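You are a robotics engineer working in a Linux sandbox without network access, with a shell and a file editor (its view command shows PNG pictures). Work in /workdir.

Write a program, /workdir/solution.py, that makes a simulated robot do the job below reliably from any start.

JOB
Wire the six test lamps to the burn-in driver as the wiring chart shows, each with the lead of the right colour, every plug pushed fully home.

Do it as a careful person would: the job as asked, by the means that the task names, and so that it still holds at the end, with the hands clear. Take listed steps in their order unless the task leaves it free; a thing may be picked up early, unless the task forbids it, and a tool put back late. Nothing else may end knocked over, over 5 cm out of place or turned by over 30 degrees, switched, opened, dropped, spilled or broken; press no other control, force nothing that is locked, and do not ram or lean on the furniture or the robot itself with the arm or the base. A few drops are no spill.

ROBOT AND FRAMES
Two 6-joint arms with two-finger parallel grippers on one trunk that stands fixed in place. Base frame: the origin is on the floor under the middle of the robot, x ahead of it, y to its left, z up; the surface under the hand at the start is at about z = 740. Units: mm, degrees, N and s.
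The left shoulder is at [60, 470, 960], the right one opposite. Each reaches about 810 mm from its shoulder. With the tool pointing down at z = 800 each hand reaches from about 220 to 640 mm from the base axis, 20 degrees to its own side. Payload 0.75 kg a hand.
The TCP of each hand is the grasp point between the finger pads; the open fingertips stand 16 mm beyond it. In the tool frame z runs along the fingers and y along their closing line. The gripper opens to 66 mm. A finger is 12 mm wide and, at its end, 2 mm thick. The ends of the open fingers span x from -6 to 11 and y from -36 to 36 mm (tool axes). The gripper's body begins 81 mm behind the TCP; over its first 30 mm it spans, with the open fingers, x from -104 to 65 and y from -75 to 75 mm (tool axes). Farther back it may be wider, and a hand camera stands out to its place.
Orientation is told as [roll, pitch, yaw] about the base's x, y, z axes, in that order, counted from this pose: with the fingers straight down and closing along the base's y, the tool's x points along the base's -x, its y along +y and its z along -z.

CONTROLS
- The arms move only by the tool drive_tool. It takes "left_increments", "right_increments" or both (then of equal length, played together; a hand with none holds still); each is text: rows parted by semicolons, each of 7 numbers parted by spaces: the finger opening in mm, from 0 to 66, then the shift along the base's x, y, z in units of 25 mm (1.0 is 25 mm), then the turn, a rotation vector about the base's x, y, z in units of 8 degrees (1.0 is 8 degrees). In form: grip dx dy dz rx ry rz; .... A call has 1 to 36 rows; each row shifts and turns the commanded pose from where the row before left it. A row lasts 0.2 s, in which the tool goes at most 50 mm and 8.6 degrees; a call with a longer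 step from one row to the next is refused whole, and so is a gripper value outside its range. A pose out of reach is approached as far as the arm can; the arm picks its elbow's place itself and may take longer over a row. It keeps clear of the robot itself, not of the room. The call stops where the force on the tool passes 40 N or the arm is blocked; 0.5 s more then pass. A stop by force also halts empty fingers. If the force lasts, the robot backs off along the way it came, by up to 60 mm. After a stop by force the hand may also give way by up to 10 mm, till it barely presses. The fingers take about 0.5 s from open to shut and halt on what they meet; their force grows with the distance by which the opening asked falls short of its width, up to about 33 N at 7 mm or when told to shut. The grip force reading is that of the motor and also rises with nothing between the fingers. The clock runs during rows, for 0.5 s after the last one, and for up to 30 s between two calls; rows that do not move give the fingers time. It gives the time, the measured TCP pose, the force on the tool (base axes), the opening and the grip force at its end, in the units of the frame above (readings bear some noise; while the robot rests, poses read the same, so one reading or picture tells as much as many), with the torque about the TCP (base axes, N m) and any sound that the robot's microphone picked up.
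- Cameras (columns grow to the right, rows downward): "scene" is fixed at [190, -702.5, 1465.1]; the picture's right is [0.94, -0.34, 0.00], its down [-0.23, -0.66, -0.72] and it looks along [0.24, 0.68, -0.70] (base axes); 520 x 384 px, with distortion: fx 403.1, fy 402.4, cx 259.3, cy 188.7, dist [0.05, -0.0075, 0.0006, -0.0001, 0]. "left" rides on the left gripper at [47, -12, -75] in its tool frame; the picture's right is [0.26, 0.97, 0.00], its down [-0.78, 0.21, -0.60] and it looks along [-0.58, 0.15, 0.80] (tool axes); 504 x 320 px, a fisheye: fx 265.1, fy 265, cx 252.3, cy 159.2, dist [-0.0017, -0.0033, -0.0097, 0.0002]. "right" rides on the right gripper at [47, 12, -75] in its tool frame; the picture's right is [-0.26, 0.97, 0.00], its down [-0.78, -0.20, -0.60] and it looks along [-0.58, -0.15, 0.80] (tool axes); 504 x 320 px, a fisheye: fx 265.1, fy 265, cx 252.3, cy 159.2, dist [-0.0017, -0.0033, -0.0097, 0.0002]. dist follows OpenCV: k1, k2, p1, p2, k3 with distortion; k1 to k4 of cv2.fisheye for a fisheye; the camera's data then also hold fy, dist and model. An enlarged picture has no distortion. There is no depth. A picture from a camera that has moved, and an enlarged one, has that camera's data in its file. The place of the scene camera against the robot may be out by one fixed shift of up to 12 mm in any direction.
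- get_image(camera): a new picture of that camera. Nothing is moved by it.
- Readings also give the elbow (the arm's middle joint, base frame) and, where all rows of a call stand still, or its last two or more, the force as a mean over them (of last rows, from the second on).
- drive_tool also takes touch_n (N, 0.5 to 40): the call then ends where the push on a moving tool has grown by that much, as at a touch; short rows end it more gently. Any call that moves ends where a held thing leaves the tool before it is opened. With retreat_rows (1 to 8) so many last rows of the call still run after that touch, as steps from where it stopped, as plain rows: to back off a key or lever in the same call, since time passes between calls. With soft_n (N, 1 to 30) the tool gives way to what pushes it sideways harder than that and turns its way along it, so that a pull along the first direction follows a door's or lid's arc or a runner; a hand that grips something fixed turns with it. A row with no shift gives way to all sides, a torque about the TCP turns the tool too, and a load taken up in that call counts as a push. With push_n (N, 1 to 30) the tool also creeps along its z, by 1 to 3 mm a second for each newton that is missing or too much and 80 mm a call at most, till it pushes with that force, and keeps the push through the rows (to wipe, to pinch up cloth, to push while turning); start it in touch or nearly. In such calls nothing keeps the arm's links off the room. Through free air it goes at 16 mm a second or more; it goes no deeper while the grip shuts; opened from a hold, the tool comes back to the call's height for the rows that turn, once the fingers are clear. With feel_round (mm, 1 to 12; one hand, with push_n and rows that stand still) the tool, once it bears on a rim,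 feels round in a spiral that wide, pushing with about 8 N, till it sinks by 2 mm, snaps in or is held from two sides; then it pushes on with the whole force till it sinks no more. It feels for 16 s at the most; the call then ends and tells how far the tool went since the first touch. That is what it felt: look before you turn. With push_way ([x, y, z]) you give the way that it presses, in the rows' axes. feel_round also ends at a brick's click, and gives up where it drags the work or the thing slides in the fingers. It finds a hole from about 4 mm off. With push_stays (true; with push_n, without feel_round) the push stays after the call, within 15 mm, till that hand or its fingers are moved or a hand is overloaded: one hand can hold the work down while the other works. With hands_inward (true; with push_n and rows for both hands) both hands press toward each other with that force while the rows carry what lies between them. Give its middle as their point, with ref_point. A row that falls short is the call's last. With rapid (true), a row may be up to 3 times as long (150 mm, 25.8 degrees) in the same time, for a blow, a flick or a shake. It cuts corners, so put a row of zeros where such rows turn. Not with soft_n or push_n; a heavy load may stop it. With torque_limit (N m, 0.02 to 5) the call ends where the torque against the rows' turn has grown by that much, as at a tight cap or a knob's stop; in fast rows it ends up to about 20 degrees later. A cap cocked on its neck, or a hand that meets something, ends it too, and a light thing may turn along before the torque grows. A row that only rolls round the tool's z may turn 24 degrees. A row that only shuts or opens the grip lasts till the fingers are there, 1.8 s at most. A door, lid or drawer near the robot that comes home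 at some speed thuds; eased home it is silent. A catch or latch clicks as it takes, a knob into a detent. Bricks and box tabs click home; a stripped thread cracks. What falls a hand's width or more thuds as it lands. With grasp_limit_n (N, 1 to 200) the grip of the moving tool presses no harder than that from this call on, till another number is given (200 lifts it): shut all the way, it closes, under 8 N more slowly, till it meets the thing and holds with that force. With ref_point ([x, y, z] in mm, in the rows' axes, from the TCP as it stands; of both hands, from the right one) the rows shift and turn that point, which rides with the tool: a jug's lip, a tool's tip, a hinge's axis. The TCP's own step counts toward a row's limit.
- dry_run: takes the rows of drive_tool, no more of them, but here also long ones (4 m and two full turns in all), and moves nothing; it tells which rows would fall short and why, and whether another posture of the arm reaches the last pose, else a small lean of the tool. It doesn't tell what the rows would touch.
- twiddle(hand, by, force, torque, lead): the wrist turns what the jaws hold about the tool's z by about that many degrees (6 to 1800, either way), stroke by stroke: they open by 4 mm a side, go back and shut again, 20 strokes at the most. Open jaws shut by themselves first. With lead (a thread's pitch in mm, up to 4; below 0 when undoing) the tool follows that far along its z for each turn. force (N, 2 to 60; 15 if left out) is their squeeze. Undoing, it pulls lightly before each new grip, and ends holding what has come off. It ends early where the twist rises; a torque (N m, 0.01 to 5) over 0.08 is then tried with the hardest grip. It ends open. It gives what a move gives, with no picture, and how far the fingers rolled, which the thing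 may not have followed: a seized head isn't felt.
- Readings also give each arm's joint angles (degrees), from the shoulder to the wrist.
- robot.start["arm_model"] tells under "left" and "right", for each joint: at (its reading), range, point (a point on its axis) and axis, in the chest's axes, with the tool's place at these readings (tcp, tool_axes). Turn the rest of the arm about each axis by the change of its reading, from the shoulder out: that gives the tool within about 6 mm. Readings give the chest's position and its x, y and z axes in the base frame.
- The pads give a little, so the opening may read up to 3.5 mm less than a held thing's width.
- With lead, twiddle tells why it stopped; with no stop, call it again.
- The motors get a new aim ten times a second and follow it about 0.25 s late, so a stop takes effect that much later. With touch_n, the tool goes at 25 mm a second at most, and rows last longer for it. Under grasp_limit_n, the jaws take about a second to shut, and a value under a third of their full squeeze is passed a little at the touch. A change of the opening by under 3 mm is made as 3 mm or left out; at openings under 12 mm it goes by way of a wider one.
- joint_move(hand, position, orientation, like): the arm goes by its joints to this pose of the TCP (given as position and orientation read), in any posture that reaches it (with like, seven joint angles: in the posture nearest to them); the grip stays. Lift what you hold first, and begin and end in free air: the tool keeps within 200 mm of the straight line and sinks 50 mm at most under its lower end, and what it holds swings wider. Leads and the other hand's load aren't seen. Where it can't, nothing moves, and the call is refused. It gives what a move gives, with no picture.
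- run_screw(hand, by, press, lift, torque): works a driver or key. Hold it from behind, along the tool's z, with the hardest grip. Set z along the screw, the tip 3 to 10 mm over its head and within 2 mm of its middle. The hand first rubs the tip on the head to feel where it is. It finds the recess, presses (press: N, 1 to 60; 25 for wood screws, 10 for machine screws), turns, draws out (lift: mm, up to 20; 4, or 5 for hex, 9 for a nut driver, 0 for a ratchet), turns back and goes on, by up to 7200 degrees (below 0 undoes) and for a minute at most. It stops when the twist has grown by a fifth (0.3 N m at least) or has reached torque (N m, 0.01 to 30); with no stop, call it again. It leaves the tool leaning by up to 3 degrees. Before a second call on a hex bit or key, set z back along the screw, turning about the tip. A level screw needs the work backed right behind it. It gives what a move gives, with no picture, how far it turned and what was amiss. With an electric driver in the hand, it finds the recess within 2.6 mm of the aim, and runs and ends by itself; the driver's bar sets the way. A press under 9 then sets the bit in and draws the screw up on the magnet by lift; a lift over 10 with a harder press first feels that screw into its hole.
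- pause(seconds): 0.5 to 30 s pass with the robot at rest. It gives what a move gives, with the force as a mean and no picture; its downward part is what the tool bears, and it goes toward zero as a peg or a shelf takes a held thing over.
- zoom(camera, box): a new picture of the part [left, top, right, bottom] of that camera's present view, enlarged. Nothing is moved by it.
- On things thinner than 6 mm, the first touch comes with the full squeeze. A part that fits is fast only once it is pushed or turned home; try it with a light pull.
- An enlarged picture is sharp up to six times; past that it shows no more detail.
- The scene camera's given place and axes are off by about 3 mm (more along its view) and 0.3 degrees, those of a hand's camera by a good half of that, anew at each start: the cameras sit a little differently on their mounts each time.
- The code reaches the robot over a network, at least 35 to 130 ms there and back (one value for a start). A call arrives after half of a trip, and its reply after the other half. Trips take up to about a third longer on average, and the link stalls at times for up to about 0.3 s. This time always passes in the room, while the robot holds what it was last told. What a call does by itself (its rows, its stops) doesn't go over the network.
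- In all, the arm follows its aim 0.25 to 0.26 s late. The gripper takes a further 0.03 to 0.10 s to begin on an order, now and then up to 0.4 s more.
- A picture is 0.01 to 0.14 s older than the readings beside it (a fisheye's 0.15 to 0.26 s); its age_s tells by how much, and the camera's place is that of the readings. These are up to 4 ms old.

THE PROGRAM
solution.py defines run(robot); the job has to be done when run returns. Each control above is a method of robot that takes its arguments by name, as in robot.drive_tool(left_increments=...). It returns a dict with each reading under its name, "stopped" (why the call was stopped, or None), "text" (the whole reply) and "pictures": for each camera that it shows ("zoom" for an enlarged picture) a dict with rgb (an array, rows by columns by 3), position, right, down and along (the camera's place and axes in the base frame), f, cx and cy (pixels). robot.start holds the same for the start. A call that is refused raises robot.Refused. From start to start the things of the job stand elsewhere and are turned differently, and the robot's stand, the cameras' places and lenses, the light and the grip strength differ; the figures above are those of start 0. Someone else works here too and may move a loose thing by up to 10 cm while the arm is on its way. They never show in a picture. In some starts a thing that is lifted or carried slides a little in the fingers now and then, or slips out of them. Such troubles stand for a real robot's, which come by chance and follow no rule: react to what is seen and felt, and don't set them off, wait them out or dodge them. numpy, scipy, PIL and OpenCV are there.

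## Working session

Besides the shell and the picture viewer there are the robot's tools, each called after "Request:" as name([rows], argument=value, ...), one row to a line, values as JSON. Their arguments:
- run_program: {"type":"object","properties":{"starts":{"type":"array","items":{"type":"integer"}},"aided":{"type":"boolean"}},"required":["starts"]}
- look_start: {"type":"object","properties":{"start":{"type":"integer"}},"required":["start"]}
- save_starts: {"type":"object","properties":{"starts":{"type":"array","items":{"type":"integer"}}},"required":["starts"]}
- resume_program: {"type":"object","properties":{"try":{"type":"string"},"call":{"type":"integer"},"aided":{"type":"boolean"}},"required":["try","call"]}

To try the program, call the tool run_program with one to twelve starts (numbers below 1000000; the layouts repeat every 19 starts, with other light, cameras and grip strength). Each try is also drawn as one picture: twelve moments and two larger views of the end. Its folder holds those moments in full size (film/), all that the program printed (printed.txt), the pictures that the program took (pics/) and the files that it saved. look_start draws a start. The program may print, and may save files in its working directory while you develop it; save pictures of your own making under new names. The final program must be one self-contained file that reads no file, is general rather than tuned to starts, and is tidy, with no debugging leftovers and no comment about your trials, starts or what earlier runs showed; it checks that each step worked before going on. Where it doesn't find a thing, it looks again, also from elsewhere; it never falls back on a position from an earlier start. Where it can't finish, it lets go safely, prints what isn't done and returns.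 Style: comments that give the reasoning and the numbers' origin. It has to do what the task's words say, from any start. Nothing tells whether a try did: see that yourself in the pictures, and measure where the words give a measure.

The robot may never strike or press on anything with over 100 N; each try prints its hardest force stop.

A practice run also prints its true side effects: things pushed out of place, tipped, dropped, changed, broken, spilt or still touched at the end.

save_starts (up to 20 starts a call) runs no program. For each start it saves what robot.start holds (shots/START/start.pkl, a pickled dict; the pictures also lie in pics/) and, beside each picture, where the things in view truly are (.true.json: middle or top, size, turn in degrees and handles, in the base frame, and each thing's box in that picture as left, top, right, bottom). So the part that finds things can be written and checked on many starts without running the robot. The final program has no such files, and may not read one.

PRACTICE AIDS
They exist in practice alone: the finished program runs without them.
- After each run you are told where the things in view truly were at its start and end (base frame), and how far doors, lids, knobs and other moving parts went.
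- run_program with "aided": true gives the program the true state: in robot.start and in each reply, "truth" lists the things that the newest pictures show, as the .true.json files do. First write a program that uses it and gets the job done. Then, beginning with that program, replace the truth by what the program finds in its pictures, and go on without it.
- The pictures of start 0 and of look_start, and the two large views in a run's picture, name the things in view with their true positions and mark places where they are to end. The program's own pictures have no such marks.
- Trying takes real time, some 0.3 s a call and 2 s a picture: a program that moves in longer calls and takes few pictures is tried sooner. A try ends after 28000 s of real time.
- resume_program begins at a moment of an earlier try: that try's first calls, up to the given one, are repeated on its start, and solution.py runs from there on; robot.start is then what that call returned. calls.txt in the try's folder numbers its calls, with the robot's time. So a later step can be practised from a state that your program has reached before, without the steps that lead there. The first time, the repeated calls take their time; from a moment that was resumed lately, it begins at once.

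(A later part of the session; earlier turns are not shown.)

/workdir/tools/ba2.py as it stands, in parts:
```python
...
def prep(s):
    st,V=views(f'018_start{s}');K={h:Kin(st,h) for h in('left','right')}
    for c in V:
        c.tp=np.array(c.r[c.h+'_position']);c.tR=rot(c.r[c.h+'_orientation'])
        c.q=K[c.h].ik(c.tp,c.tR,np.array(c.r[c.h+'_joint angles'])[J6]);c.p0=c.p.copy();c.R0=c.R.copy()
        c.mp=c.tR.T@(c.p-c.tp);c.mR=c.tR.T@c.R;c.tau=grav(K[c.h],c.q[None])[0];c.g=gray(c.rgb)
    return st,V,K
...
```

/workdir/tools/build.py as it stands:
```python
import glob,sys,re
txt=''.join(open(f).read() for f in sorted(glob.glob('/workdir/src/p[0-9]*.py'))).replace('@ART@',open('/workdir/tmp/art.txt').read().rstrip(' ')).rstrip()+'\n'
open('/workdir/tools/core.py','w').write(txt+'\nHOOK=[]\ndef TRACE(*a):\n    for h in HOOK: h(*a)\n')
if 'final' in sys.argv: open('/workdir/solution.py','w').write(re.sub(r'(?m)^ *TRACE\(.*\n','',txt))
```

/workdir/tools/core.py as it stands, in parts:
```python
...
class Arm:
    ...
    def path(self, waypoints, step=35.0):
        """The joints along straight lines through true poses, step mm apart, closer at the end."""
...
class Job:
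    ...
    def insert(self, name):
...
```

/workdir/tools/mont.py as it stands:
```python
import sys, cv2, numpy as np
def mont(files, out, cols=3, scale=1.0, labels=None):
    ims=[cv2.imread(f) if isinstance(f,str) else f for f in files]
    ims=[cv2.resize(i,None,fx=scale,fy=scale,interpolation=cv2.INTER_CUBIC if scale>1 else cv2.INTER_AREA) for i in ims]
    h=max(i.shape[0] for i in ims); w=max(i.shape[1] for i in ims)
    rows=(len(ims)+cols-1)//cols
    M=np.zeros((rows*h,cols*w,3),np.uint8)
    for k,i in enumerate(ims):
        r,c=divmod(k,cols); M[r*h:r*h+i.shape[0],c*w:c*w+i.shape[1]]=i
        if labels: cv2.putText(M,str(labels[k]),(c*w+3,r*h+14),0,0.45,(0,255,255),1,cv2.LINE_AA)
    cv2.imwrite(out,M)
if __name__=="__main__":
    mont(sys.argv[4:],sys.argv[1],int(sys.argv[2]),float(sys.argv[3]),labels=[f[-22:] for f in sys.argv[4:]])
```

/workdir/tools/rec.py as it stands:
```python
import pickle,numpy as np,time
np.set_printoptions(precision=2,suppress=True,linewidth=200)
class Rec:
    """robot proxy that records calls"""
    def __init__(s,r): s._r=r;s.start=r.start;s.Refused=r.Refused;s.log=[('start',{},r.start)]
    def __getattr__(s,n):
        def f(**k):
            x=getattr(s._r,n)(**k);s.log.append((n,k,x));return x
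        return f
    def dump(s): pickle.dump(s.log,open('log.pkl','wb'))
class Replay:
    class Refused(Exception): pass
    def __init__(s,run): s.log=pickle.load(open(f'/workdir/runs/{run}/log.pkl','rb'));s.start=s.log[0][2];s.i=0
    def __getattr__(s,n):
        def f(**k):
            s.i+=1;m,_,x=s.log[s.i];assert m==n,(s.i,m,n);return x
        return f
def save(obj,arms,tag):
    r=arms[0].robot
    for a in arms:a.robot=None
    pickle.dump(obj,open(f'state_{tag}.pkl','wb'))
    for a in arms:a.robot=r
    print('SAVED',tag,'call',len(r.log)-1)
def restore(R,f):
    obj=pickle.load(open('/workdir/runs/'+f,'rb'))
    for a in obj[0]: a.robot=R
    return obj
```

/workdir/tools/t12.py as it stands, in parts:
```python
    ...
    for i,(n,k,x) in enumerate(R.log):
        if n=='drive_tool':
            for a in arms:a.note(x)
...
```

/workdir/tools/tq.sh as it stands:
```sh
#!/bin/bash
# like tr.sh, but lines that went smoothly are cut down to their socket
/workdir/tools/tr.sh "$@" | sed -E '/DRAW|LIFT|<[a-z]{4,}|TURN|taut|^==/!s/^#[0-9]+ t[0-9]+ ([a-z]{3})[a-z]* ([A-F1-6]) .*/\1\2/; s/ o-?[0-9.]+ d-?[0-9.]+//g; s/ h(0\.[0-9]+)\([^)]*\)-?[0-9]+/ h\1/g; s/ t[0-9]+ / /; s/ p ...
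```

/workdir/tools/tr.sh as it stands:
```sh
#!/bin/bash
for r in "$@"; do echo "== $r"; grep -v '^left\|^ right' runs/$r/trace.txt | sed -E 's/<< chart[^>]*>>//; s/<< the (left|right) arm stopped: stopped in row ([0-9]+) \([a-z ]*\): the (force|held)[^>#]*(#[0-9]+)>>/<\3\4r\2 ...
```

```bash
cd /workdir && tools/tq.sh 029_start5 2>&1 | head -80; tools/tq.sh 027_start16 027_start17 | head -70
```

```text
== 029_start5
gre5 greF bla6 blaD #254 blue 3 r (439,-15,72) c0.8 cl0 cr0.1 LIFT [454. -79.] blu(441,-203,897) h0.47 F7:8.0 F17:4.9 F21:0.5! F20:-1.2 I3:0.7 [blu517] 
#290 blue A l (487,-60,-4) c3.9 cl48 cr1.0 DRAW n66 c4.6 (404,-54) (-67,116) p1.6 3.5 
bluA #338 red 1 l (391,95,-14) c0.4 cl85 cr0.0 DRAW n46 c0.5 (355,105) (-22,-39) p0.1 3.5 
yel2 #385 yellow C l (441,262,36) c0.0 cl151 cr0.2 DRAW n63 c0.9 (405,236) (-80,-67) p-0.3 2.2 p-0.5 4.3 
yelC #455 << no loose red plug was found for socket B #471>> 
#470 << no loose red plug was found for socket B #485>> 
#484 white 4 r (436,-349,-14) c0.6 cl104 cr0.2 DRAW n66 c1.4 (401,-341) (-57,48) p-0.3 3.5 
#506 white 4 r (383,-296,-6) c0.6 cl72 cr0.0 DRAW n43 c1.2 (346,-293) (-34,28) p-0.8 3.5 
whi4 whiE #587 red 1 l (383,34,6) c0.5 cl174 cr0.0 DRAW n66 c0.9 (342,30) (-34,-28) p0.8 2.2 p0.6 2.4 <fingers did not catch the re#619> 
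#621 red B l (426,44,-6) c0.1 cl212 cr0.2 DRAW n66 c1.8 (298,96) (-45,77) p-0.0 3.5 
#638 << no loose red plug was found for socket 1 #653>> 
#652 << no loose red plug was found for socket 1 #667>> 
#666 << no loose red plug was found for socket 1 #681>> 
#680 << no loose red plug was found for socket 1 #695>> 
#694 red B l (365,39,-34) c0.0 cl0 cr0.0 LIFT [420. 135.] red(355,42,859) h0.84 F7:6.5 F17:0.9 F20:-1.8! F26:-2.1 IB:1.3 [red517] 
#741 F-14:19.0 LIFT [454. 170.] red(350,283,858) h0.81 F7:5.9 F17:-1.2! F20:-1.9 IB:1.0 [red517] 
#772 F-14:13.8 LIFT [454. 169.] red(336,275,859) h0.77 <plug has slid too far in the#786> IB:5.9 
#791 << no loose red plug was found for socket B #806>> 
#805 red 1 l (450,147,-20) c0.5 cl175 cr1.5 DRAW n66 c1.9 (335,191) (-103,86) p0.2 2.4 p-0.2 2.4 <fingers did not catch the re#826> 
#828 F20:-25.1 <plug did not go home in sock#838> <fingers closed to 0.0 mm, wh#841> 
redB #879 F-14:3.7 F-20:30.0 LIFT [448. 195.] red(367,233,851) h0.79 F7:4.8 F17:-1.1! F20:-1.9 IB:0.8 [red517] IA:0.1 [blu517] IB:1.0 [red517] IC:0.8 [yel517] I2:-0.5 [yel517] I3:1.0 [blu517] I4:0.5 [whi517] I5:0.4 [gre517] I6:0.6 ID:0.2 IE:-0.0

== 027_start16
blu3 bluA #150 red 1 l (428,111,2) c0.5 cl44 cr0.0 DRAW n50 c0.7 (383,110) (-37,-65) p0.3 3.4 
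bla6 blaD #247 green 5 r (482,-105,10) c0.2 cl206 cr0.5 DRAW n66 c1.0 (414,-120) (-70,25) p-0.4 2.0 <fingers did not catch the gr#266> 
#268 green 5 r (482,-105,14) c0.2 cl207 cr0.5 DRAW n66 c1.0 (415,-123) (-70,25) p-0.3 3.4 
whi4 whiE gre5 #373 green F r (493,-77,68) c1.1 cl126 cr54.9 DRAW n66 c5.7 (436,-178) (-105,-0) p-0.0 1.4 p-0.2 2.7 <fingers did not catch the gr#403> 
#405 green F r (496,-73,84) c2.4 cl120 cr54.9 DRAW n66 c6.5 (454,-172) (-57,-48) p0.9 2.0 p1.0 3.4 
#424 green F r (487,-76,76) c1.3 cl156 cr54.9 <green plug is no longer wher#431> 
#430 green F r (489,-77,82) c1.9 cl101 cr54.9 DRAW n66 c5.5 (441,-182) (-57,-48) p-0.1 2.0 p-0.1 3.4 
#449 green F r (472,-81,84) c1.0 cl146 cr4.1 DRAW n66 c3.5 (447,-179) (-103,-86) p-0.0 2.7 p-0.1 2.4 <fingers did not catch the gr#469> 
#471 green F r (473,-87,84) c1.0 cl210 cr3.4 <fingers do not get down besi#493> 
#495 red B l (425,171,2) c0.0 cl32 cr0.0 DRAW n49 c0.8 (380,170) (-75,-0) p0.1 3.4 
#511 red 1 l (391,50,-14) c0.5 cl0 cr0.0 h0.75 F7:5.6 F17:-1.3! F20:8.0 <plug did not go home in sock#538> I1:-0.7 [red516] 
#539 F20:-0.9 F26:-1.0 F32:-0.9 F38:-1.0 F38:-1.1 I1:0.4 [red517] 
#558 red B l (364,190,62) c0.0 cl121 cr0.0 DRAW n66 c0.7 (347,157) (-7,-44) p-0.1 4.8 
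redB yelC yel2 #669 green F r (512,-102,56) c1.8 cl402 cr43.9 DRAW n66 c6.2 (379,-242) (-67,-116) p-0.5 3.7 <force#683r10> 
#685 green F r (456,-116,86) c0.1 cl32 cr1.1 DRAW n66 c5.2 (391,-208) (-7,-44) p-0.2 3.7 
#704 green F r (462,-117,90) c0.3 cl28 cr1.6 <fingers do not get down besi#714> 
#716 green F r (469,-118,72) c0.3 cl122 cr3.3 DRAW n66 c3.9 (445,-191) (-45,-77) p3.3 2.7 p2.8 3.4 
#735 green F r (450,-143,46) c0.1 cl329 cr0.6 <green plug is no longer wher#762> 
#761 green F r (449,-143,46) c0.2 cl348 cr0.6 <green plug is no longer wher#790> 
#789 green F r (448,-149,80) c0.1 cl108 cr0.6 DRAW n66 c1.5 (443,-193) (-45,-77) p-0.0 2.4 p-0.2 2.7 <fingers did not catch the gr#821> 
#823 green F r (457,-139,-180) cinf cl104 cr0.9 <green plug lies out of reach#834> 
#833 green F r (450,-145,92) c0.1 cl218 cr0.6 DRAW n66 c1.6 (449,-199) (-45,-77) p0.1 1.7 p-0.2 3.1 
#858 green F r (413,-205,116) c0.1 cl285 cr0.1 DRAW n66 c1.5 (408,-306) (-23,-132) p-0.4 2.4 p-0.3 4.4 <force#875r14> IE:0.6 [whi517] ID:-0.3 I6:1.4 I5:0.2 [gre516] I4:1.2 [whi516] I3:1.0 [blu517] I2:-1.2 [yel517] I1:-0.6 [red517
== 027_start17
gre5 #123 blue 3 r (419,-37,54) c0.6 cl52 cr0.1 DRAW n60 c2.8 (364,-103) (-42,-15) p0.4 2.2 p0.6 3.5 
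blu3 bluA #226 green F r (385,-50,-94) c1.9 cl0 cr0.1 h0.47 <plug has slid too far in the#237> IF:-12.5 
#242 green F r (421,-78,-38) c0.5 cl2 cr0.2 h0.48 F7:4.1 F17:2.8 F20:-20.5 <plug did not go home in sock#269> IF:-13.1 
#270 green F r (495,-355,-28) c0.5 cl4 cr1.0 h0.50 F7:7.2 F17:6.0 F21:1.9 F24:-6.7 F20:-17.8 <plug did not go home in sock#329> IF:-13.0 
#330 green F r (501,-347,-22) c0.7 cl71 cr1.6 DRAW n66 c1.6 (455,-274) (-70,25) p0.7 3.8 
#345 green F r (453,-296,4) c0.3 cl0 cr0.1 h0.45 F7:8.1 F17:4.0 F21:-0.8 F20:-22.0S <plug did not go home in sock#374> IF:-13.5 
#375 green F r (483,-361,-28) c0.1 cl0 cr0.4 h0.49 F7:8.3 F17:4.8 F21:0.4 F20:-25.1 <plug did not go home in sock#408> IF:-13.1 
red1 yel2 redB yelC #530 black 6 r (476,-147,2) c0.1 cl0 cr1.3 DRAW n66 c1.0 (401,-155) (-105,-0) p3.5 4.2 <held#548r9> 
#550 black 6 r (476,-147,-2) c0.0 cl0 cr1.3 DRAW n25 c1.0 (408,-147) (-30,-52) p0.5 3.5 
blaD bla6 whi4 whiE #691 green F r (451,-312,-18) c0.3 cl106 cr2.6 DRAW n19 c1.2 (409,-275) (-70,-25) p0.4 2.5 p0.2 5.0 
#710 green F r (466,-310,-18) c0.3 cl236 cr11.9 DRAW n34 c1.1 (417,-295) (-67,-116) p0.4 3.0 <force#723r12> 
#725 green F r (460,-308,-8) c0.3 cl0 cr5.3 h0.38 <plug does not lie in the fin#737> IF:-13.9 
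#742 green F r (457,-313,-10) c0.4 cl25 cr5.3 DRAW n66 c1.2 (433,-287) (-56,20) p0.1 2.2 p-0.2 4.5 
#761 green F r (403,-294,-12) c0.4 cl16 cr0.1 h0.44 F7:7.1 F17:4.3 F21:3.1 F24:1.8 F20:-21.2 <plug did not go home in sock#792> IF:-12.8 
#793 green F r (477,-366,166) cinf cl59 cr0.6 <green plug lies out of reach#802> 
#801 green F r (478,-365,-20) c0.4 cl0 cr0.7 <green plug is no longer wher#812> 
#811 green F r (478,-365,-18) c0.7 cl0 cr0.7 <green plug is no longer wher#822> 
#821 green F r (477,-365,-20) c0.7 cl0 cr0.7 <green plug is no longer wher#832> 
#831 green F r (477,-365,-18) c0.7 cl0 cr0.7 <green plug is no longer wher#842> IE:-0.6 [whi516] ID:0.5 I6:0.6 I5:1.5 [gre516] I4:0.9 [whi516] I3:0.7 [blu516] I2:1.5 [yel517] I1:0.8 [red517] IC:0.8 [yel517] IB:0.1 [red517] IA:-0.1 [blu516] << Not 
```

```bash
cd /workdir && cat tools/t10.py tools/t8.py tools/stats.py; python3 tools/stats.py 027; python3 tools/stats.py 029
```

```text
import sys; sys.path.insert(0,'/workdir/tools')
from core import *
from rec import *
from mont import mont
ims=[];L=[]
for s in map(int,sys.argv[1:]):
    O=pickle.load(open(f'/workdir/tmp/over{s}.pkl','rb'));best=None
    for p,S,c in O:
        g=plane_grid(S.point(185,-45,2),-S.axes[:,1],-S.axes[:,0],880,370)
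        q=p.clear(g)*unit(p.position-g)[...,2];im=p.sample(p.rgb,g)
        if best is None: best,M=q,im*(q>0)[...,None]
        else: M=np.where((q>best)[...,None],im,M);best=np.maximum(q,best)
    ims.append(np.uint8(M)[...,::-1].copy());L.append(s)
print([round(c,1) for _,_,c in O])
mont(ims,'/workdir/tmp/m.png',2,1.0,L)
import sys,glob; sys.path.insert(0,'/workdir/tools')
import core
from core import *
from rec import *
CH=dict(red='1B',yellow='2C',blue='3A',white='4E',green='5F',black='6D')
class S: pass
for s in map(int,sys.argv[1:]):
    O=pickle.load(open(f'/workdir/tmp/over{s}.pkl','rb'));r=S();r.start=pickle.load(open(f'/workdir/shots/{s}/start.pkl','rb'))
    j=Job(r)
    for h,k in zip(j.hands,(0,len(O)//2)): h.sockets=O[k][1];h.arm=h.sockets.arm;h.overview=lambda p,k=k:[o[0] for o in O[k:k+len(O)//2]]
    j.use=lambda h:h;core.read_chart=lambda v:CH;core.print=lambda *a:0;j.learn_wiring();j.scan();o=''
    while n:=j.next_socket(): o+=n;j.home[n]=0
    print(s,o,{c:v for c,v in j.lying_on.items() if v})
import sys,re,glob,collections
for run in sys.argv[1:]:
    C=collections.Counter();T=[];D=[]
    for f in sorted(glob.glob(f'/workdir/runs/{run}_start*/trace.txt')):
        last={};s=f.split('start')[1].split('/')[0]
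        for l in open(f):
            m=re.match(r'#(\d+) t\d+ (\w+) (\w) \w+ \((.*?)\) c(\S+) p\d+ s\S+ cl(\d+) cr(\S+)(.*)',l)
            if not m: continue
            n,cl,cr,c,rest=m[3],int(m[6]),float(m[7]),float(m[5]),m[8];bad='<<' in rest.split(' I')[0]
            if 'DRAW' in rest:
                C['draw']+=1;C['draw_fail']+=bad;C['first']+=last.get(n)!='d';C['pinch2']+=rest.count('pinch')>1
                if last.get(n)!='d': D.append(f'{s}:{n}:{cl}'+('r'*(cr>1))+('c'*(c>3)))
                last[n]='d'
            else:
                ok=' h0.' in rest;k='clear' if cl<=25 else 'clut';C[k]+=1;C[k+'_fail']+=not ok;last[n]='t'
                if cl>25: T.append(f'{cl}{"+" if ok and not bad else "~" if ok else "-"}')
    print(run,dict(C));print(' '.join(T));print(' '.join(D))
027 {'clear': 145, 'clear_fail': 5, 'draw': 65, 'draw_fail': 15, 'first': 42, 'pinch2': 20, 'clut': 18, 'clut_fail': 8}
83+ 73+ 115+ 141+ 63+ 156- 210- 28- 329- 348- 104- 59- 138+ 127+ 269~ 199+ 341- 150+
0:C:161 0:D:130 0:4:168 1:B:117 1:C:132 12:A:0 12:2:89 12:B:135 13:2:119 13:B:139 13:4:183 13:1:80 13:D:0r 14:E:248r 15:2:149 16:1:44 16:5:206 16:F:126r 16:F:101r 16:B:32 16:F:402r 16:F:122r 16:F:108 16:F:218 17:3:52 17:F:71r 17:6:0r 17:F:106r 17:F:25r 18:5:222 18:2:272 3:F:135r 3:B:146 4:6:140 4:2:251 4:C:176 4:E:167 4:E:342 5:6:141 5:B:169r 5:B:312r 5:D:82
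029 {'clear': 139, 'clear_fail': 2, 'draw': 78, 'draw_fail': 20, 'first': 48, 'pinch2': 22, 'clut': 18, 'clut_fail': 5}
71+ 109- 33+ 137+ 307- 33+ 145+ 151+ 153+ 36- 28+ 385- 134+ 176~ 161+ 211+ 132- 414+
0:2:25 0:D:154 0:4:153 0:2:141 0:6:231 1:1:133 1:B:117 1:C:138 1:2:181 12:A:0 12:2:92 13:2:113 13:4:193 13:B:134 13:1:103 16:1:50 16:E:157r 17:F:102 17:3:0r 17:4:30 17:B:122 18:5:220 18:F:224 18:F:266 18:2:213 3:A:0 3:5:2c 4:1:47 4:2:248 4:C:44r 4:6:149 4:E:166 4:4:284 4:E:168 5:A:48c 5:1:85 5:C:151 5:4:104 5:B:212 6:F:304 6:5:48 6:A:59r 6:A:142r 6:A:210 9:1:141 9:2:139 9:C:98r 9:F:255
```

```bash
cd /workdir && python3 tools/build.py && python3 tools/t10.py 0 4 3 17 5 12 16 18 && python3 tools/t8.py 0 1 3 4 5 6 9 10 12 13 14 15 16 17 18
```

```text
[0, 0, 0, 0, 0, 0, 0, 0, 0, 0]
0 5F3A1B2C6DE4 {'red': {'yellow'}, 'yellow': {'red'}}
1 54EF3A1B6DC2 {'red': {'blue'}}
3 6D3A54EFB12C {'blue': {'green'}, 'green': {'blue'}}
4 F53A6D4EB12C {'red': {'yellow'}, 'yellow': {'red'}}
5 5F3A1B2C6D4E {'red': {'yellow'}, 'yellow': {'red'}, 'blue': {'green'}, 'green': {'blue'}}
6 4EFD6512BC3A {'blue': {'red'}}
9 6D3A1B2C54EF {'green': {'black'}}
10 F53A6D1B2CE4 {'red': {'blue'}, 'black': {'white'}}
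12 F53A6DE412BC {'red': {'blue'}, 'white': {'black'}, 'black': {'white'}}
13 F53A2CB1E46D {'red': {'yellow'}, 'black': {'white'}}
14 F53A1BD62C4E {}
15 D6F53A4EB12C {}
16 3A1B6D54EFC2 {'green': {'black'}, 'black': {'green'}}
17 5F6D3A4E12BC {'blue': {'green'}, 'green': {'blue'}}
18 6D4E5F3AB12C {'green': {'black'}, 'black': {'green'}}
```

View /workdir/tmp/m.png

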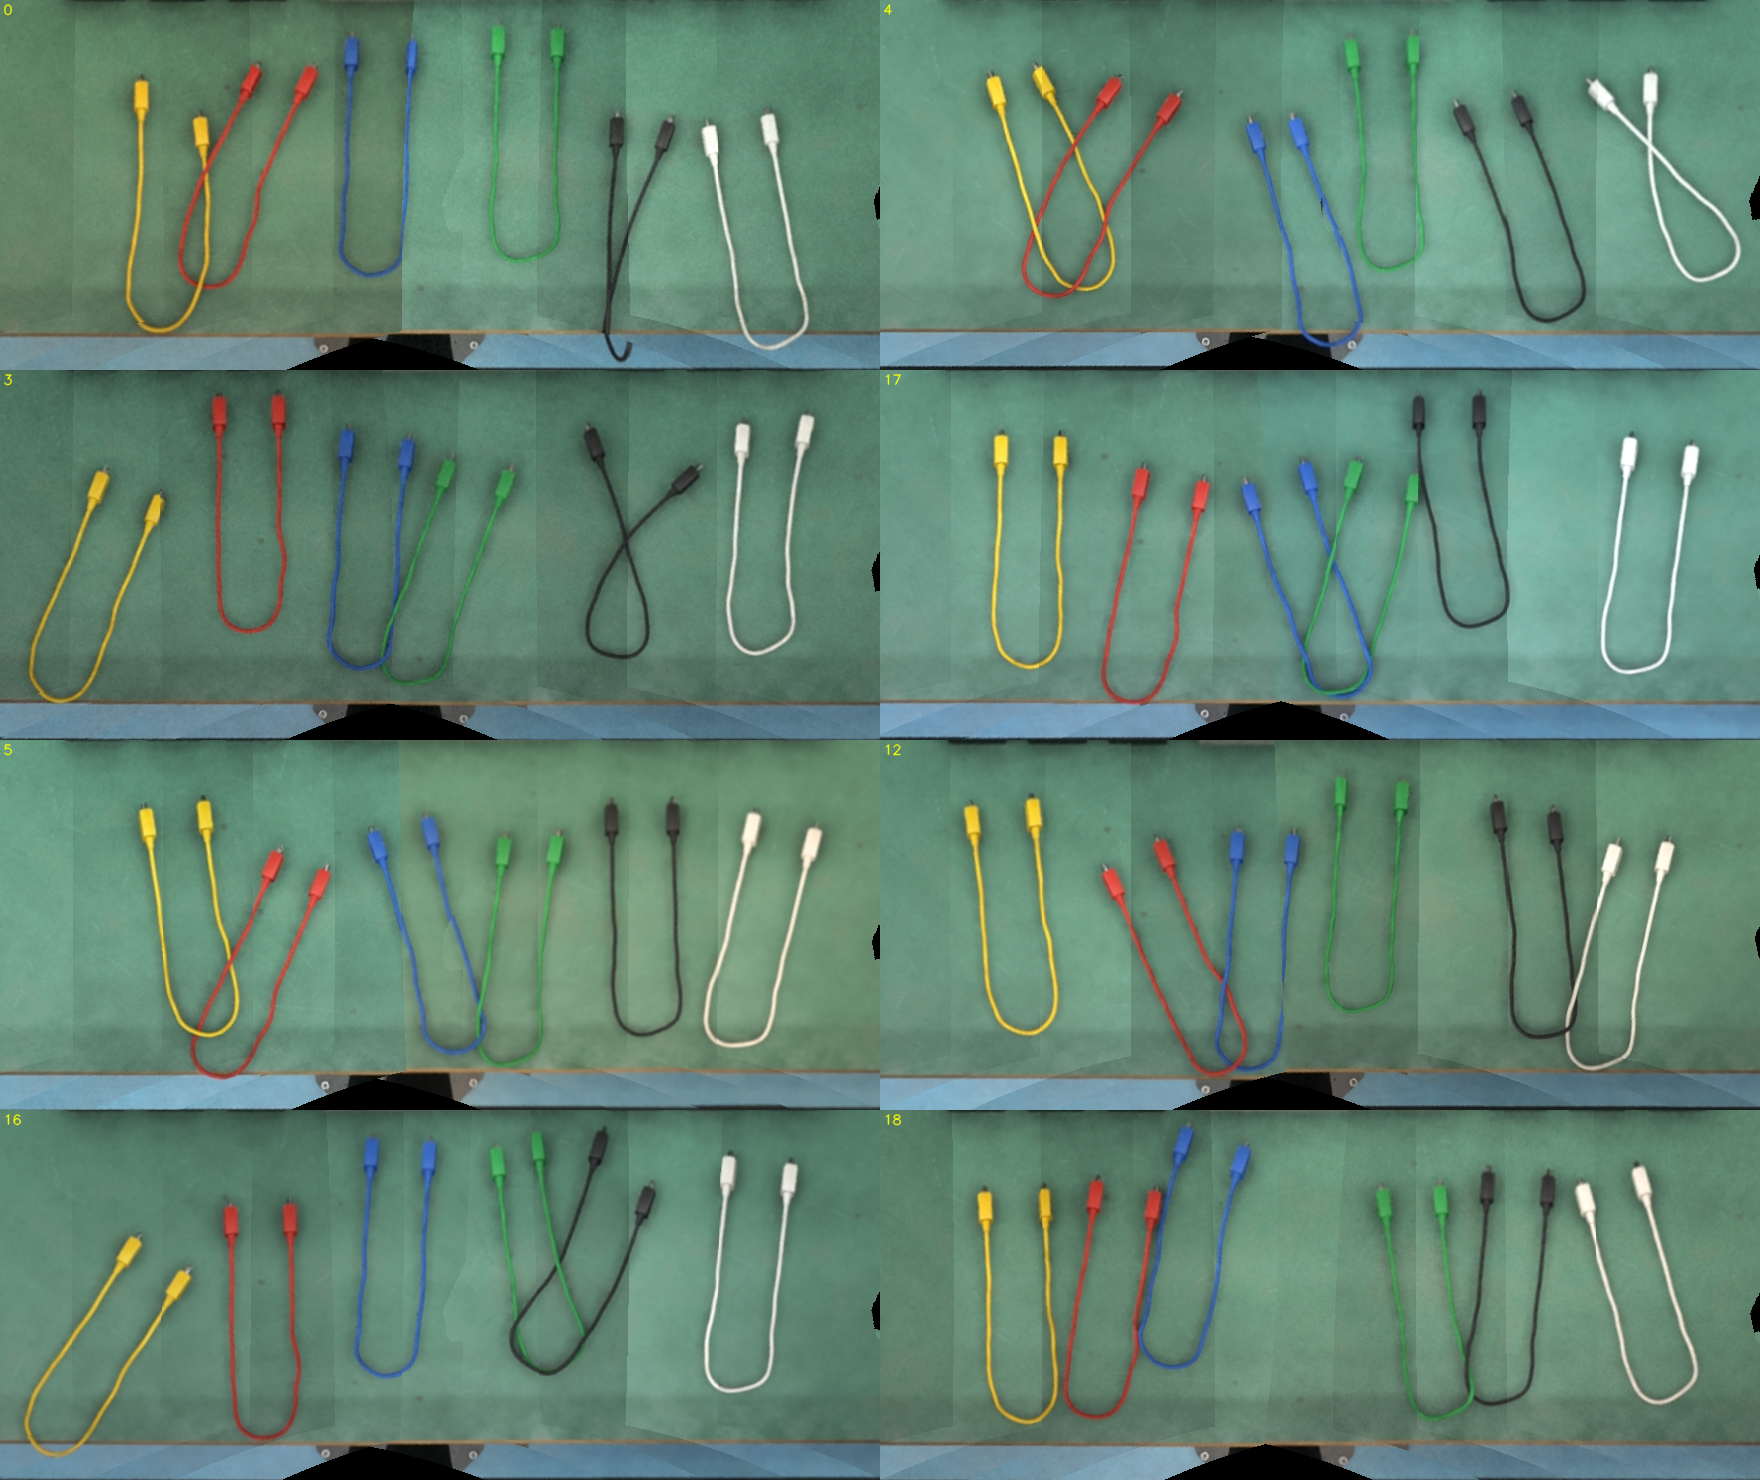

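```bash
cd /workdir && cat tools/t15.py; python3 tools/t15.py 029 2>&1 | tail -30 | cut -c1-1500; cat tools/calls.py
```

```text
import sys,glob; sys.path.insert(0,'/workdir/tools')
from rec import *
from core import *
out=[]
for d in sorted(g for r in sys.argv[1:] for g in glob.glob(f'/workdir/runs/{r}_start*')):
    L=Replay(d.split('/')[-1]).log
    def rows(i):
        k=L[i][1];h='left' if 'left_increments' in k else 'right'
        if h+'_increments' not in k: return h,None
        return h,np.array([[float(v) for v in q.split()] for q in k[h+'_increments'].split(';')])
    last=-9
    for i in range(1,len(L)-1):
        h,r=rows(i)
        if r is None or r[0,0]!=2 or np.abs(r[:,1:]).max()>0: continue
        x=L[i][2];T=Rotation.from_euler('xyz',x[h+'_orientation'],degrees=True).as_matrix()@TOOL_DOWN
        _,r2=rows(i+1);pulled=r2 is not None and r2[0,0]==2 and np.linalg.norm(r2[:,1:3].sum(0))>1
        out.append((d[-11:].replace('_start',':').split('/')[-1],i,int(i-last<6),round(np.degrees(np.arcsin(T[2,0]))),round(np.degrees(np.arcsin(T[2,1]))),round(L[i-1][2][h+'_contact_force'][2]),x[h+'_gripper_width'],round(x[h+'_grip_force']),L[i+1][2][h+'_gripper_width'] if pulled else -1,(L[i+1][2]['stopped'] or '').split(': the ')[-1][:4]));last=i
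for sec in 0,1:
    print('second' if sec else 'first','(pitch Fz open gripF after)')
    print(' | '.join('%d %d %.1f %d %s%s'%(o[3],o[5],o[6],o[7],'%.1f'%o[8] if o[8]>=0 else '-',o[9]) for o in sorted(out,key=lambda o:o[6]) if o[2]==sec))
first (pitch Fz open gripF after)
0 8 2.0 28 - | -1 6 2.1 33 - | -1 6 2.2 25 - | 0 17 2.2 24 - | 0 6 2.2 24 - | 0 5 2.2 24 - | -2 17 2.2 27 - | 1 11 2.2 33 -held | -24 7 2.2 33 -held | -2 7 2.2 33 - | 0 5 2.2 33 - | 2 8 2.2 30 - | -10 8 2.2 29 - | -1 10 2.2 28 -held | -1 17 2.4 33 - | 1 7 2.4 33 - | 1 8 2.4 33 - | 2 6 2.4 34 - | -24 9 2.4 33 - | -1 8 2.4 29 - | 0 8 2.5 24 - | -1 13 2.5 28 - | -1 11 2.6 27 - | -1 20 2.6 0 - | -9 9 2.8 1 - | -1 7 2.9 3 2.9 | 2 11 3.2 8 3.2 | -1 11 3.2 6 3.5 | -1 5 3.3 6 3.6 | -1 16 3.3 8 3.3 | 0 6 3.3 6 4.2 | 0 5 3.3 6 3.3 | -2 9 3.3 5 3.3 | -13 9 3.3 6 3.3 | 1 7 3.3 6 3.3 | 2 10 3.3 6 3.3 | 1 10 3.3 6 3.3 | -1 6 3.3 5 3.3 | -2 6 3.3 7 3.3 | 1 8 3.3 6 3.3 | 2 9 3.3 7 3.3 | 0 6 3.4 7 3.4 | 0 6 3.4 7 3.4 | 0 8 3.4 6 3.4 | 1 7 3.4 5 2.0held | 2 6 3.5 5 3.5 | 0 9 3.5 5 3.5 | 3 7 3.5 5 3.5 | 3 10 3.5 6 3.5 | -14 9 3.5 6 3.5 | -2 12 3.5 5 2.2forc | 0 11 3.5 6 3.5 | -2 7 3.5 7 3.2 | 2 15 3.5 5 3.5 | -23 6 3.5 5 3.5 | 0 8 3.5 6 3.5 | -1 7 3.5 6 3.5 | -1 8 3.5 4 3.5 | -1 9 3.5 6 3.5 | -1 8 3.5 4 3.5 | -1 9 3.5 4 3.5 | -1 8 3.5 5 3.5 | -1 15 3.6 8 3.6 | 1 6 3.6 4 3.6 | -1 15 3.6 8 3.3 | -11 9 3.6 7 4.0 | -1 8 3.6 5 3.3 | 2 8 3.7 7 3.4 | 1 9 3.7 5 2.0held | -13 6 3.7 6 3.7 | -2 12 3.8 7 4.0 | 0 12 4.0 3 2.3 | -1 12 4.0 5 3.5 | 0 10 4.2 5 2.1 | 2 10 4.3 7 2.0 | 2 13 4.3 8 3.3 | -1 18 4.5 6 3.6forc | 0 12 5.4 13 3.6forc
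second (pitch Fz open gripF after)
-1 20 1.0 0 - | -9 11 1.4 0 - | 2 12 2.0 33 - | 1 18 2.0 26 - | -1 14 2.1 33 -held | 1 8 2.4 33 - | -24 13 2.4 32 - | -10 16 2.4 29 - | -1 10 2.4 28 - | 0 14 2.5 24 - | 0 14 2.5 28 - | 0 11 3.4 7 3.4 | -1 18 3.6 4 3.6 | 1 15 3.6 5 3.6 | -1 20 3.6 6 3.4 | -2 14 3.7 6 3.3 | 0 9 3.7 6 3.3 | 2 10 4.3 4 2.4 | -2 17 5.0 9 3.5 | 0 13 5.3 6 2.5 | -1 21 5.6 9 3.4 | -1 18 8.3 0 3.5
import sys; sys.path.insert(0,'/workdir/tools')
from rec import *
R=Replay(sys.argv[1]);col=sys.argv[2]
for rng in sys.argv[3:]:
  a,b=map(int,rng.split('-'))
  for i in range(a,b+1):
    n,k,x=R.log[i]
    h='left' if 'left_increments' in k or k.get('camera')=='left' else 'right'
    rows=k.get(h+'_increments');s=''
    if rows:
        r=np.array([[float(v) for v in q.split()] for q in rows.split(';')]);s='n%d g%d d%s'%(len(r),r[0,0],np.round(r[:,1:4].sum(0)*25).astype(int))
    T=' '.join('(%d,%d,%d|%d,%d)'%(*t['centre'],(t['yaw']+270)%360-180,t.get('tilt',0)) for t in x.get('truth') or [] if t['name'].endswith('plug') and t['name'].startswith(col))
    print(i,n[:4],h[0],s,*([np.round(x[h+'_position']).astype(int),'F',np.round(x[h+'_contact_force']).astype(int),x[h+'_gripper_width']] if rows else []),T,str(x.get('heard',''))[:8],(x.get('stopped') or '')[:18],list(x.get('pictures') or []) or '')
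```

```bash
cd /workdir && cat tools/rec.py; cat > tools/t16.py <<'E'
import sys,glob; sys.path.insert(0,'/workdir/tools')
from rec import *
for d in sorted(g for r in sys.argv[1:] for g in glob.glob(f'/workdir/runs/{r}_start*')):
    L=Replay(d.split('/')[-1]).log;top=[]
    for i,(n,k,x) in enumerate(L):
        if n!='drive_tool': continue
        h='left' if 'left_increments' in k else 'right'
        if 'out of reach' in x['text']:
            j=x['text'].index('out of reach');print('OOR',d[-11:],i,h,x[h+'_position'],x[h+'_joint angles'],x[h+'_elbow'],x['text'][j-40:j+90].replace('\n',' '))
        else: top.append((x[h+'_joint angles'][0],h[0],i,[round(v) for v in x[h+'_position']],[round(v) for v in x[h+'_orientation']]))
    print(d[-11:],sorted(top)[-1:], min(top,key=lambda t:np.hypot(*t[3][:2])))
E
python3 tools/t16.py 027 029; head -12 tools/t11.py tools/t12.py tools/t13.py tools/t14.py | cut -c1-220
```

```text
import pickle,numpy as np,time
np.set_printoptions(precision=2,suppress=True,linewidth=200)
class Rec:
    """robot proxy that records calls"""
    def __init__(s,r): s._r=r;s.start=r.start;s.Refused=r.Refused;s.log=[('start',{},r.start)]
    def __getattr__(s,n):
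        def f(**k):
            x=getattr(s._r,n)(**k);s.log.append((n,k,x));return x
        return f
    def dump(s): pickle.dump(s.log,open('log.pkl','wb'))
class Replay:
    class Refused(Exception): pass
    def __init__(s,run): s.log=pickle.load(open(f'/workdir/runs/{run}/log.pkl','rb'));s.start=s.log[0][2];s.i=0
    def __getattr__(s,n):
        def f(**k):
            s.i+=1;m,_,x=s.log[s.i];assert m==n,(s.i,m,n);return x
        return f
def save(obj,arms,tag):
    r=arms[0].robot
    for a in arms:a.robot=None
    pickle.dump(obj,open(f'state_{tag}.pkl','wb'))
    for a in arms:a.robot=r
    print('SAVED',tag,'call',len(r.log)-1)
def restore(R,f):
    obj=pickle.load(open('/workdir/runs/'+f,'rb'))
    for a in obj[0]: a.robot=R
    return obj
/027_start0 [(65.7, 'r', 70, [384, -61, 962], [-2, -40, -27])] (59.9, 'r', 437, [288, -97, 806], [0, -3, -27])
/027_start1 [(64.5, 'r', 66, [374, -64, 953], [3, -34, -19])] (50.6, 'r', 68, [312, -16, 934], [15, 24, 2])
027_start12 [(65.3, 'r', 154, [377, -25, 824], [-3, -37, 12])] (51.6, 'l', 197, [314, 10, 918], [-18, 18, -10])
027_start13 [(64.5, 'r', 64, [377, -58, 959], [2, -38, -2])] (62.7, 'l', 418, [280, 42, 763], [0, 0, -20])
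027_start14 [(66.4, 'r', 70, [376, -54, 961], [-3, -38, -22])] (52.8, 'l', 85, [313, 19, 920], [-10, 20, -5])
027_start15 [(64.5, 'r', 214, [376, -17, 820], [2, -34, 7])] (51.5, 'l', 77, [314, 20, 926], [-11, 22, -3])
027_start16 [(63.7, 'l', 3, [378, 61, 960], [0, -35, 0])] (55.8, 'r', 752, [262, -114, 859], [-1, 12, 0])
027_start17 [(64.7, 'r', 64, [375, -55, 958], [-3, -37, 7])] (60.0, 'r', 287, [259, -10, 857], [18, 7, 8])
027_start18 [(65.3, 'r', 64, [372, -51, 961], [6, -38, -5])] (52.5, 'r', 68, [313, -12, 927], [11, 20, 0])
/027_start3 [(67.4, 'r', 70, [378, -49, 966], [4, -41, -32])] (61.7, 'r', 368, [278, -85, 800], [2, -2, -60])
/027_start4 [(67.9, 'l', 331, [250, 22, 808], [0, -2, 42])] (67.9, 'l', 330, [250, 22, 763], [0, -2, 42])
/027_start5 [(67.2, 'l', 440, [266, -46, 764], [-2, 3, 26])] (67.1, 'l', 442, [266, -45, 809], [-2, 3, 26])
/029_start0 [(65.6, 'r', 70, [384, -61, 963], [-2, -40, -27])] (62.8, 'r', 386, [257, -90, 801], [-2, 0, -26])
/029_start1 [(65.6, 'l', 406, [362, 37, 825], [5, -30, -4])] (50.6, 'r', 278, [312, -16, 932], [15, 24, 2])
OOR 029_start12 553 right [489.4, -70.7, 788.0] [43.1, 40.7, 0.0, 94.5, -14.0, 2.6, 63.9] [235.8, -305.0, 1148.9] bow: [235.8, -305.0, 1148.9] right hand out of reach, approached as far as the arm can: row 4 (row 4: the arm can't take that pose
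OOR 029_start12 555 right [488.1, -65.7, 789.3] [42.8, 40.9, 0.0, 92.6, 15.5, 6.1, 35.3] [237.1, -306.1, 1148.1] bow: [237.1, -306.1, 1148.1] right hand out of reach, approached as far as the arm can: row 4 (row 4: the arm can't take that pose
OOR 029_start12 556 right [488.0, -66.9, 788.4] [42.7, 40.9, 0.0, 93.4, 22.1, 4.8, 28.0] [237.1, -306.1, 1148.1] bow: [237.1, -306.1, 1148.1] right hand out of reach, approached as far as the arm can: row 2 (row 2: the arm can't take that pose
029_start12 [(64.7, 'r', 154, [379, -26, 825], [-3, -37, 14])] (52.7, 'l', 79, [314, 24, 920], [-8, 19, -5])
029_start13 [(64.5, 'r', 64, [378, -58, 959], [2, -38, -3])] (62.1, 'l', 568, [287, 40, 810], [0, 0, -19])
029_start16 [(63.6, 'l', 3, [378, 61, 960], [0, -35, 0])] (50.6, 'l', 225, [315, 24, 932], [-11, 24, -3])
029_start17 [(67.2, 'l', 424, [338, -121, 820], [-31, -17, 10])] (63.6, 'r', 137, [283, -16, 763], [1, -2, 45])
029_start18 [(65.3, 'r', 64, [372, -52, 961], [6, -38, -5])] (55.0, 'r', 343, [286, -106, 850], [0, 8, -4])
/029_start3 [(67.6, 'r', 68, [376, -47, 966], [3, -42, -16])] (53.6, 'r', 333, [311, -18, 919], [8, 18, 2])
OOR /029_start4 324 left [244.0, 27.7, 759.3] [68.3, 42.0, 0.0, 85.8, -2.8, 53.1, 117.7] [151.1, 241.8, 1143.0] elbow: [151.1, 241.8, 1143.0] left hand out of reach, approached as far as the arm can: row 1 (row 1: the arm would meet the robot
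/029_start4 [(71.9, 'l', 401, [246, 43, 801], [1, -14, -11])] (68.6, 'l', 326, [242, 28, 797], [0, -3, 48])
/029_start5 [(66.0, 'r', 268, [341, -79, 1053], [-1, -32, 2])] (59.9, 'l', 601, [253, 9, 865], [-18, 12, 1])
OOR /029_start6 565 left [276.3, -30.5, 764.7] [66.7, 45.7, 0.0, 78.0, -0.4, 44.9, -10.0] [161.1, 235.0, 1126.9] elbow: [161.1, 235.0, 1126.9] left hand out of reach, approached as far as the arm can: row 5 (row 5: the arm would meet the robot
OOR /029_start6 566 left [276.3, -30.5, 763.6] [66.8, 45.8, 0.0, 78.0, -0.5, 44.8, -10.0] [160.9, 234.2, 1126.1] elbow: [160.9, 234.2, 1126.1] left hand out of reach, approached as far as the arm can: row 1 (row 1: the arm would meet the robot
OOR /029_start6 616 left [224.4, -64.0, 757.5] [73.4, 57.9, 0.0, 54.1, -1.4, 69.5, 109.3] [142.0, 196.0, 1069.0] elbow: [142.0, 196.0, 1069.0] left hand out of reach, approached as far as the arm can: row 1 (row 1: the arm would meet the robot
/029_start6 [(77.4, 'r', 689, [287, 42, 1043], [36, -36, -20])] (73.7, 'l', 618, [222, -63, 791], [2, -2, 35])
/029_start9 [(66.0, 'r', 94, [379, -13, 823], [-1, -37, 6])] (63.5, 'r', 577, [284, -33, 764], [2, -1, -60])
==> tools/t11.py <==
import sys; sys.path.insert(0,'/workdir/tools')
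from core import *
from rec import *
from mont import mont
C=dict(red=(0,0,255),yellow=(0,230,255),blue=(255,80,0),green=(0,200,0),white=(255,255,255),black=(0,0,0))
ims=[];L=[]
for s in map(int,sys.argv[1:]):
    O=pickle.load(open(f'/workdir/runs/026_start{s}/over.pkl','rb'));out=[];t=time.time()
    for k in (0,4):
        V=TableView([o[0] for o in O[k:k+4]],O[k][1]);im=np.full((*V.seen.shape,3),60,np.uint8);im[V.seen]=140
        for c in C: im[V.maps[c]>0]=C[c]
        px=lambda p:np.int32(np.round((p-V.grid[0,0])@V.sockets.axes[:,:2]))

==> tools/t12.py <==
import sys,glob; sys.path.insert(0,'/workdir/tools')
from core import *
import core_v2
from rec import *
from mont import mont
D=[];ims=[];L=[];cnt=collections.Counter()
for s in map(int,sys.argv[2:]):
    R=Replay(f'025_start{s}');f=min(glob.glob(f'/workdir/runs/025_start{s}/state_*.pkl'),key=lambda f:int(f.split('_')[-1][:-4]));arms,job=pickle.load(open(f,'rb'))
    for i,(n,k,x) in enumerate(R.log):
        if n=='drive_tool':
            for a in arms:a.note(x)
        if n=='get_image' and i>66 and i%2:

==> tools/t13.py <==
import sys; sys.path.insert(0,'/workdir/tools')
import core
from core import *
from rec import *
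for s in map(int,sys.argv[1:]):
    R=Replay(f'027_start{s}');j=Job(R);O=[]
    for h in j.hands:
        def ov(p,h=h):
            P=Hand.overview(h,p);O.extend((q,h.sockets,0) for q in P);return P
        h.overview=ov
    core.print=lambda *a:0
    j.prepare()

==> tools/t14.py <==
import sys; sys.path.insert(0,'/workdir/tools')
from core import *
from rec import *
O=pickle.load(open('/workdir/tmp/over17.pkl','rb'))
arm=[o[1].arm for o in O if o[1].arm.hand=='right'][0]
print(arm.limits,arm.pivots,arm.zero_tcp)
for p in (300,0,540),(300,-100,540),(300,-250,540),(300,-400,540),(430,0,520),(430,-200,520),(430,-400,520),(240,0,300),(240,-200,300),(240,-400,300):
    pos=np.array(p,float)+TABLE*Z;out=unit((pos-arm.pivots[0])*[1,1,0]);s=''
    for lean in 0,20,40,50,60,70,80:
        ax=turn(lean*np.cross(out,Z))@hand_axes(20)
        sw=-arm.side*np.degrees(np.arctan2(out[1],out[0]));J=arm.inverse(pos,ax,[sw,35,90,0,50,sw])
        s+=' %d:%.1f%s'%(lean,arm.strain(pos,ax),'' if J is None else '[%d,%d,%d,%d]'%tuple(J[1:5]))
```

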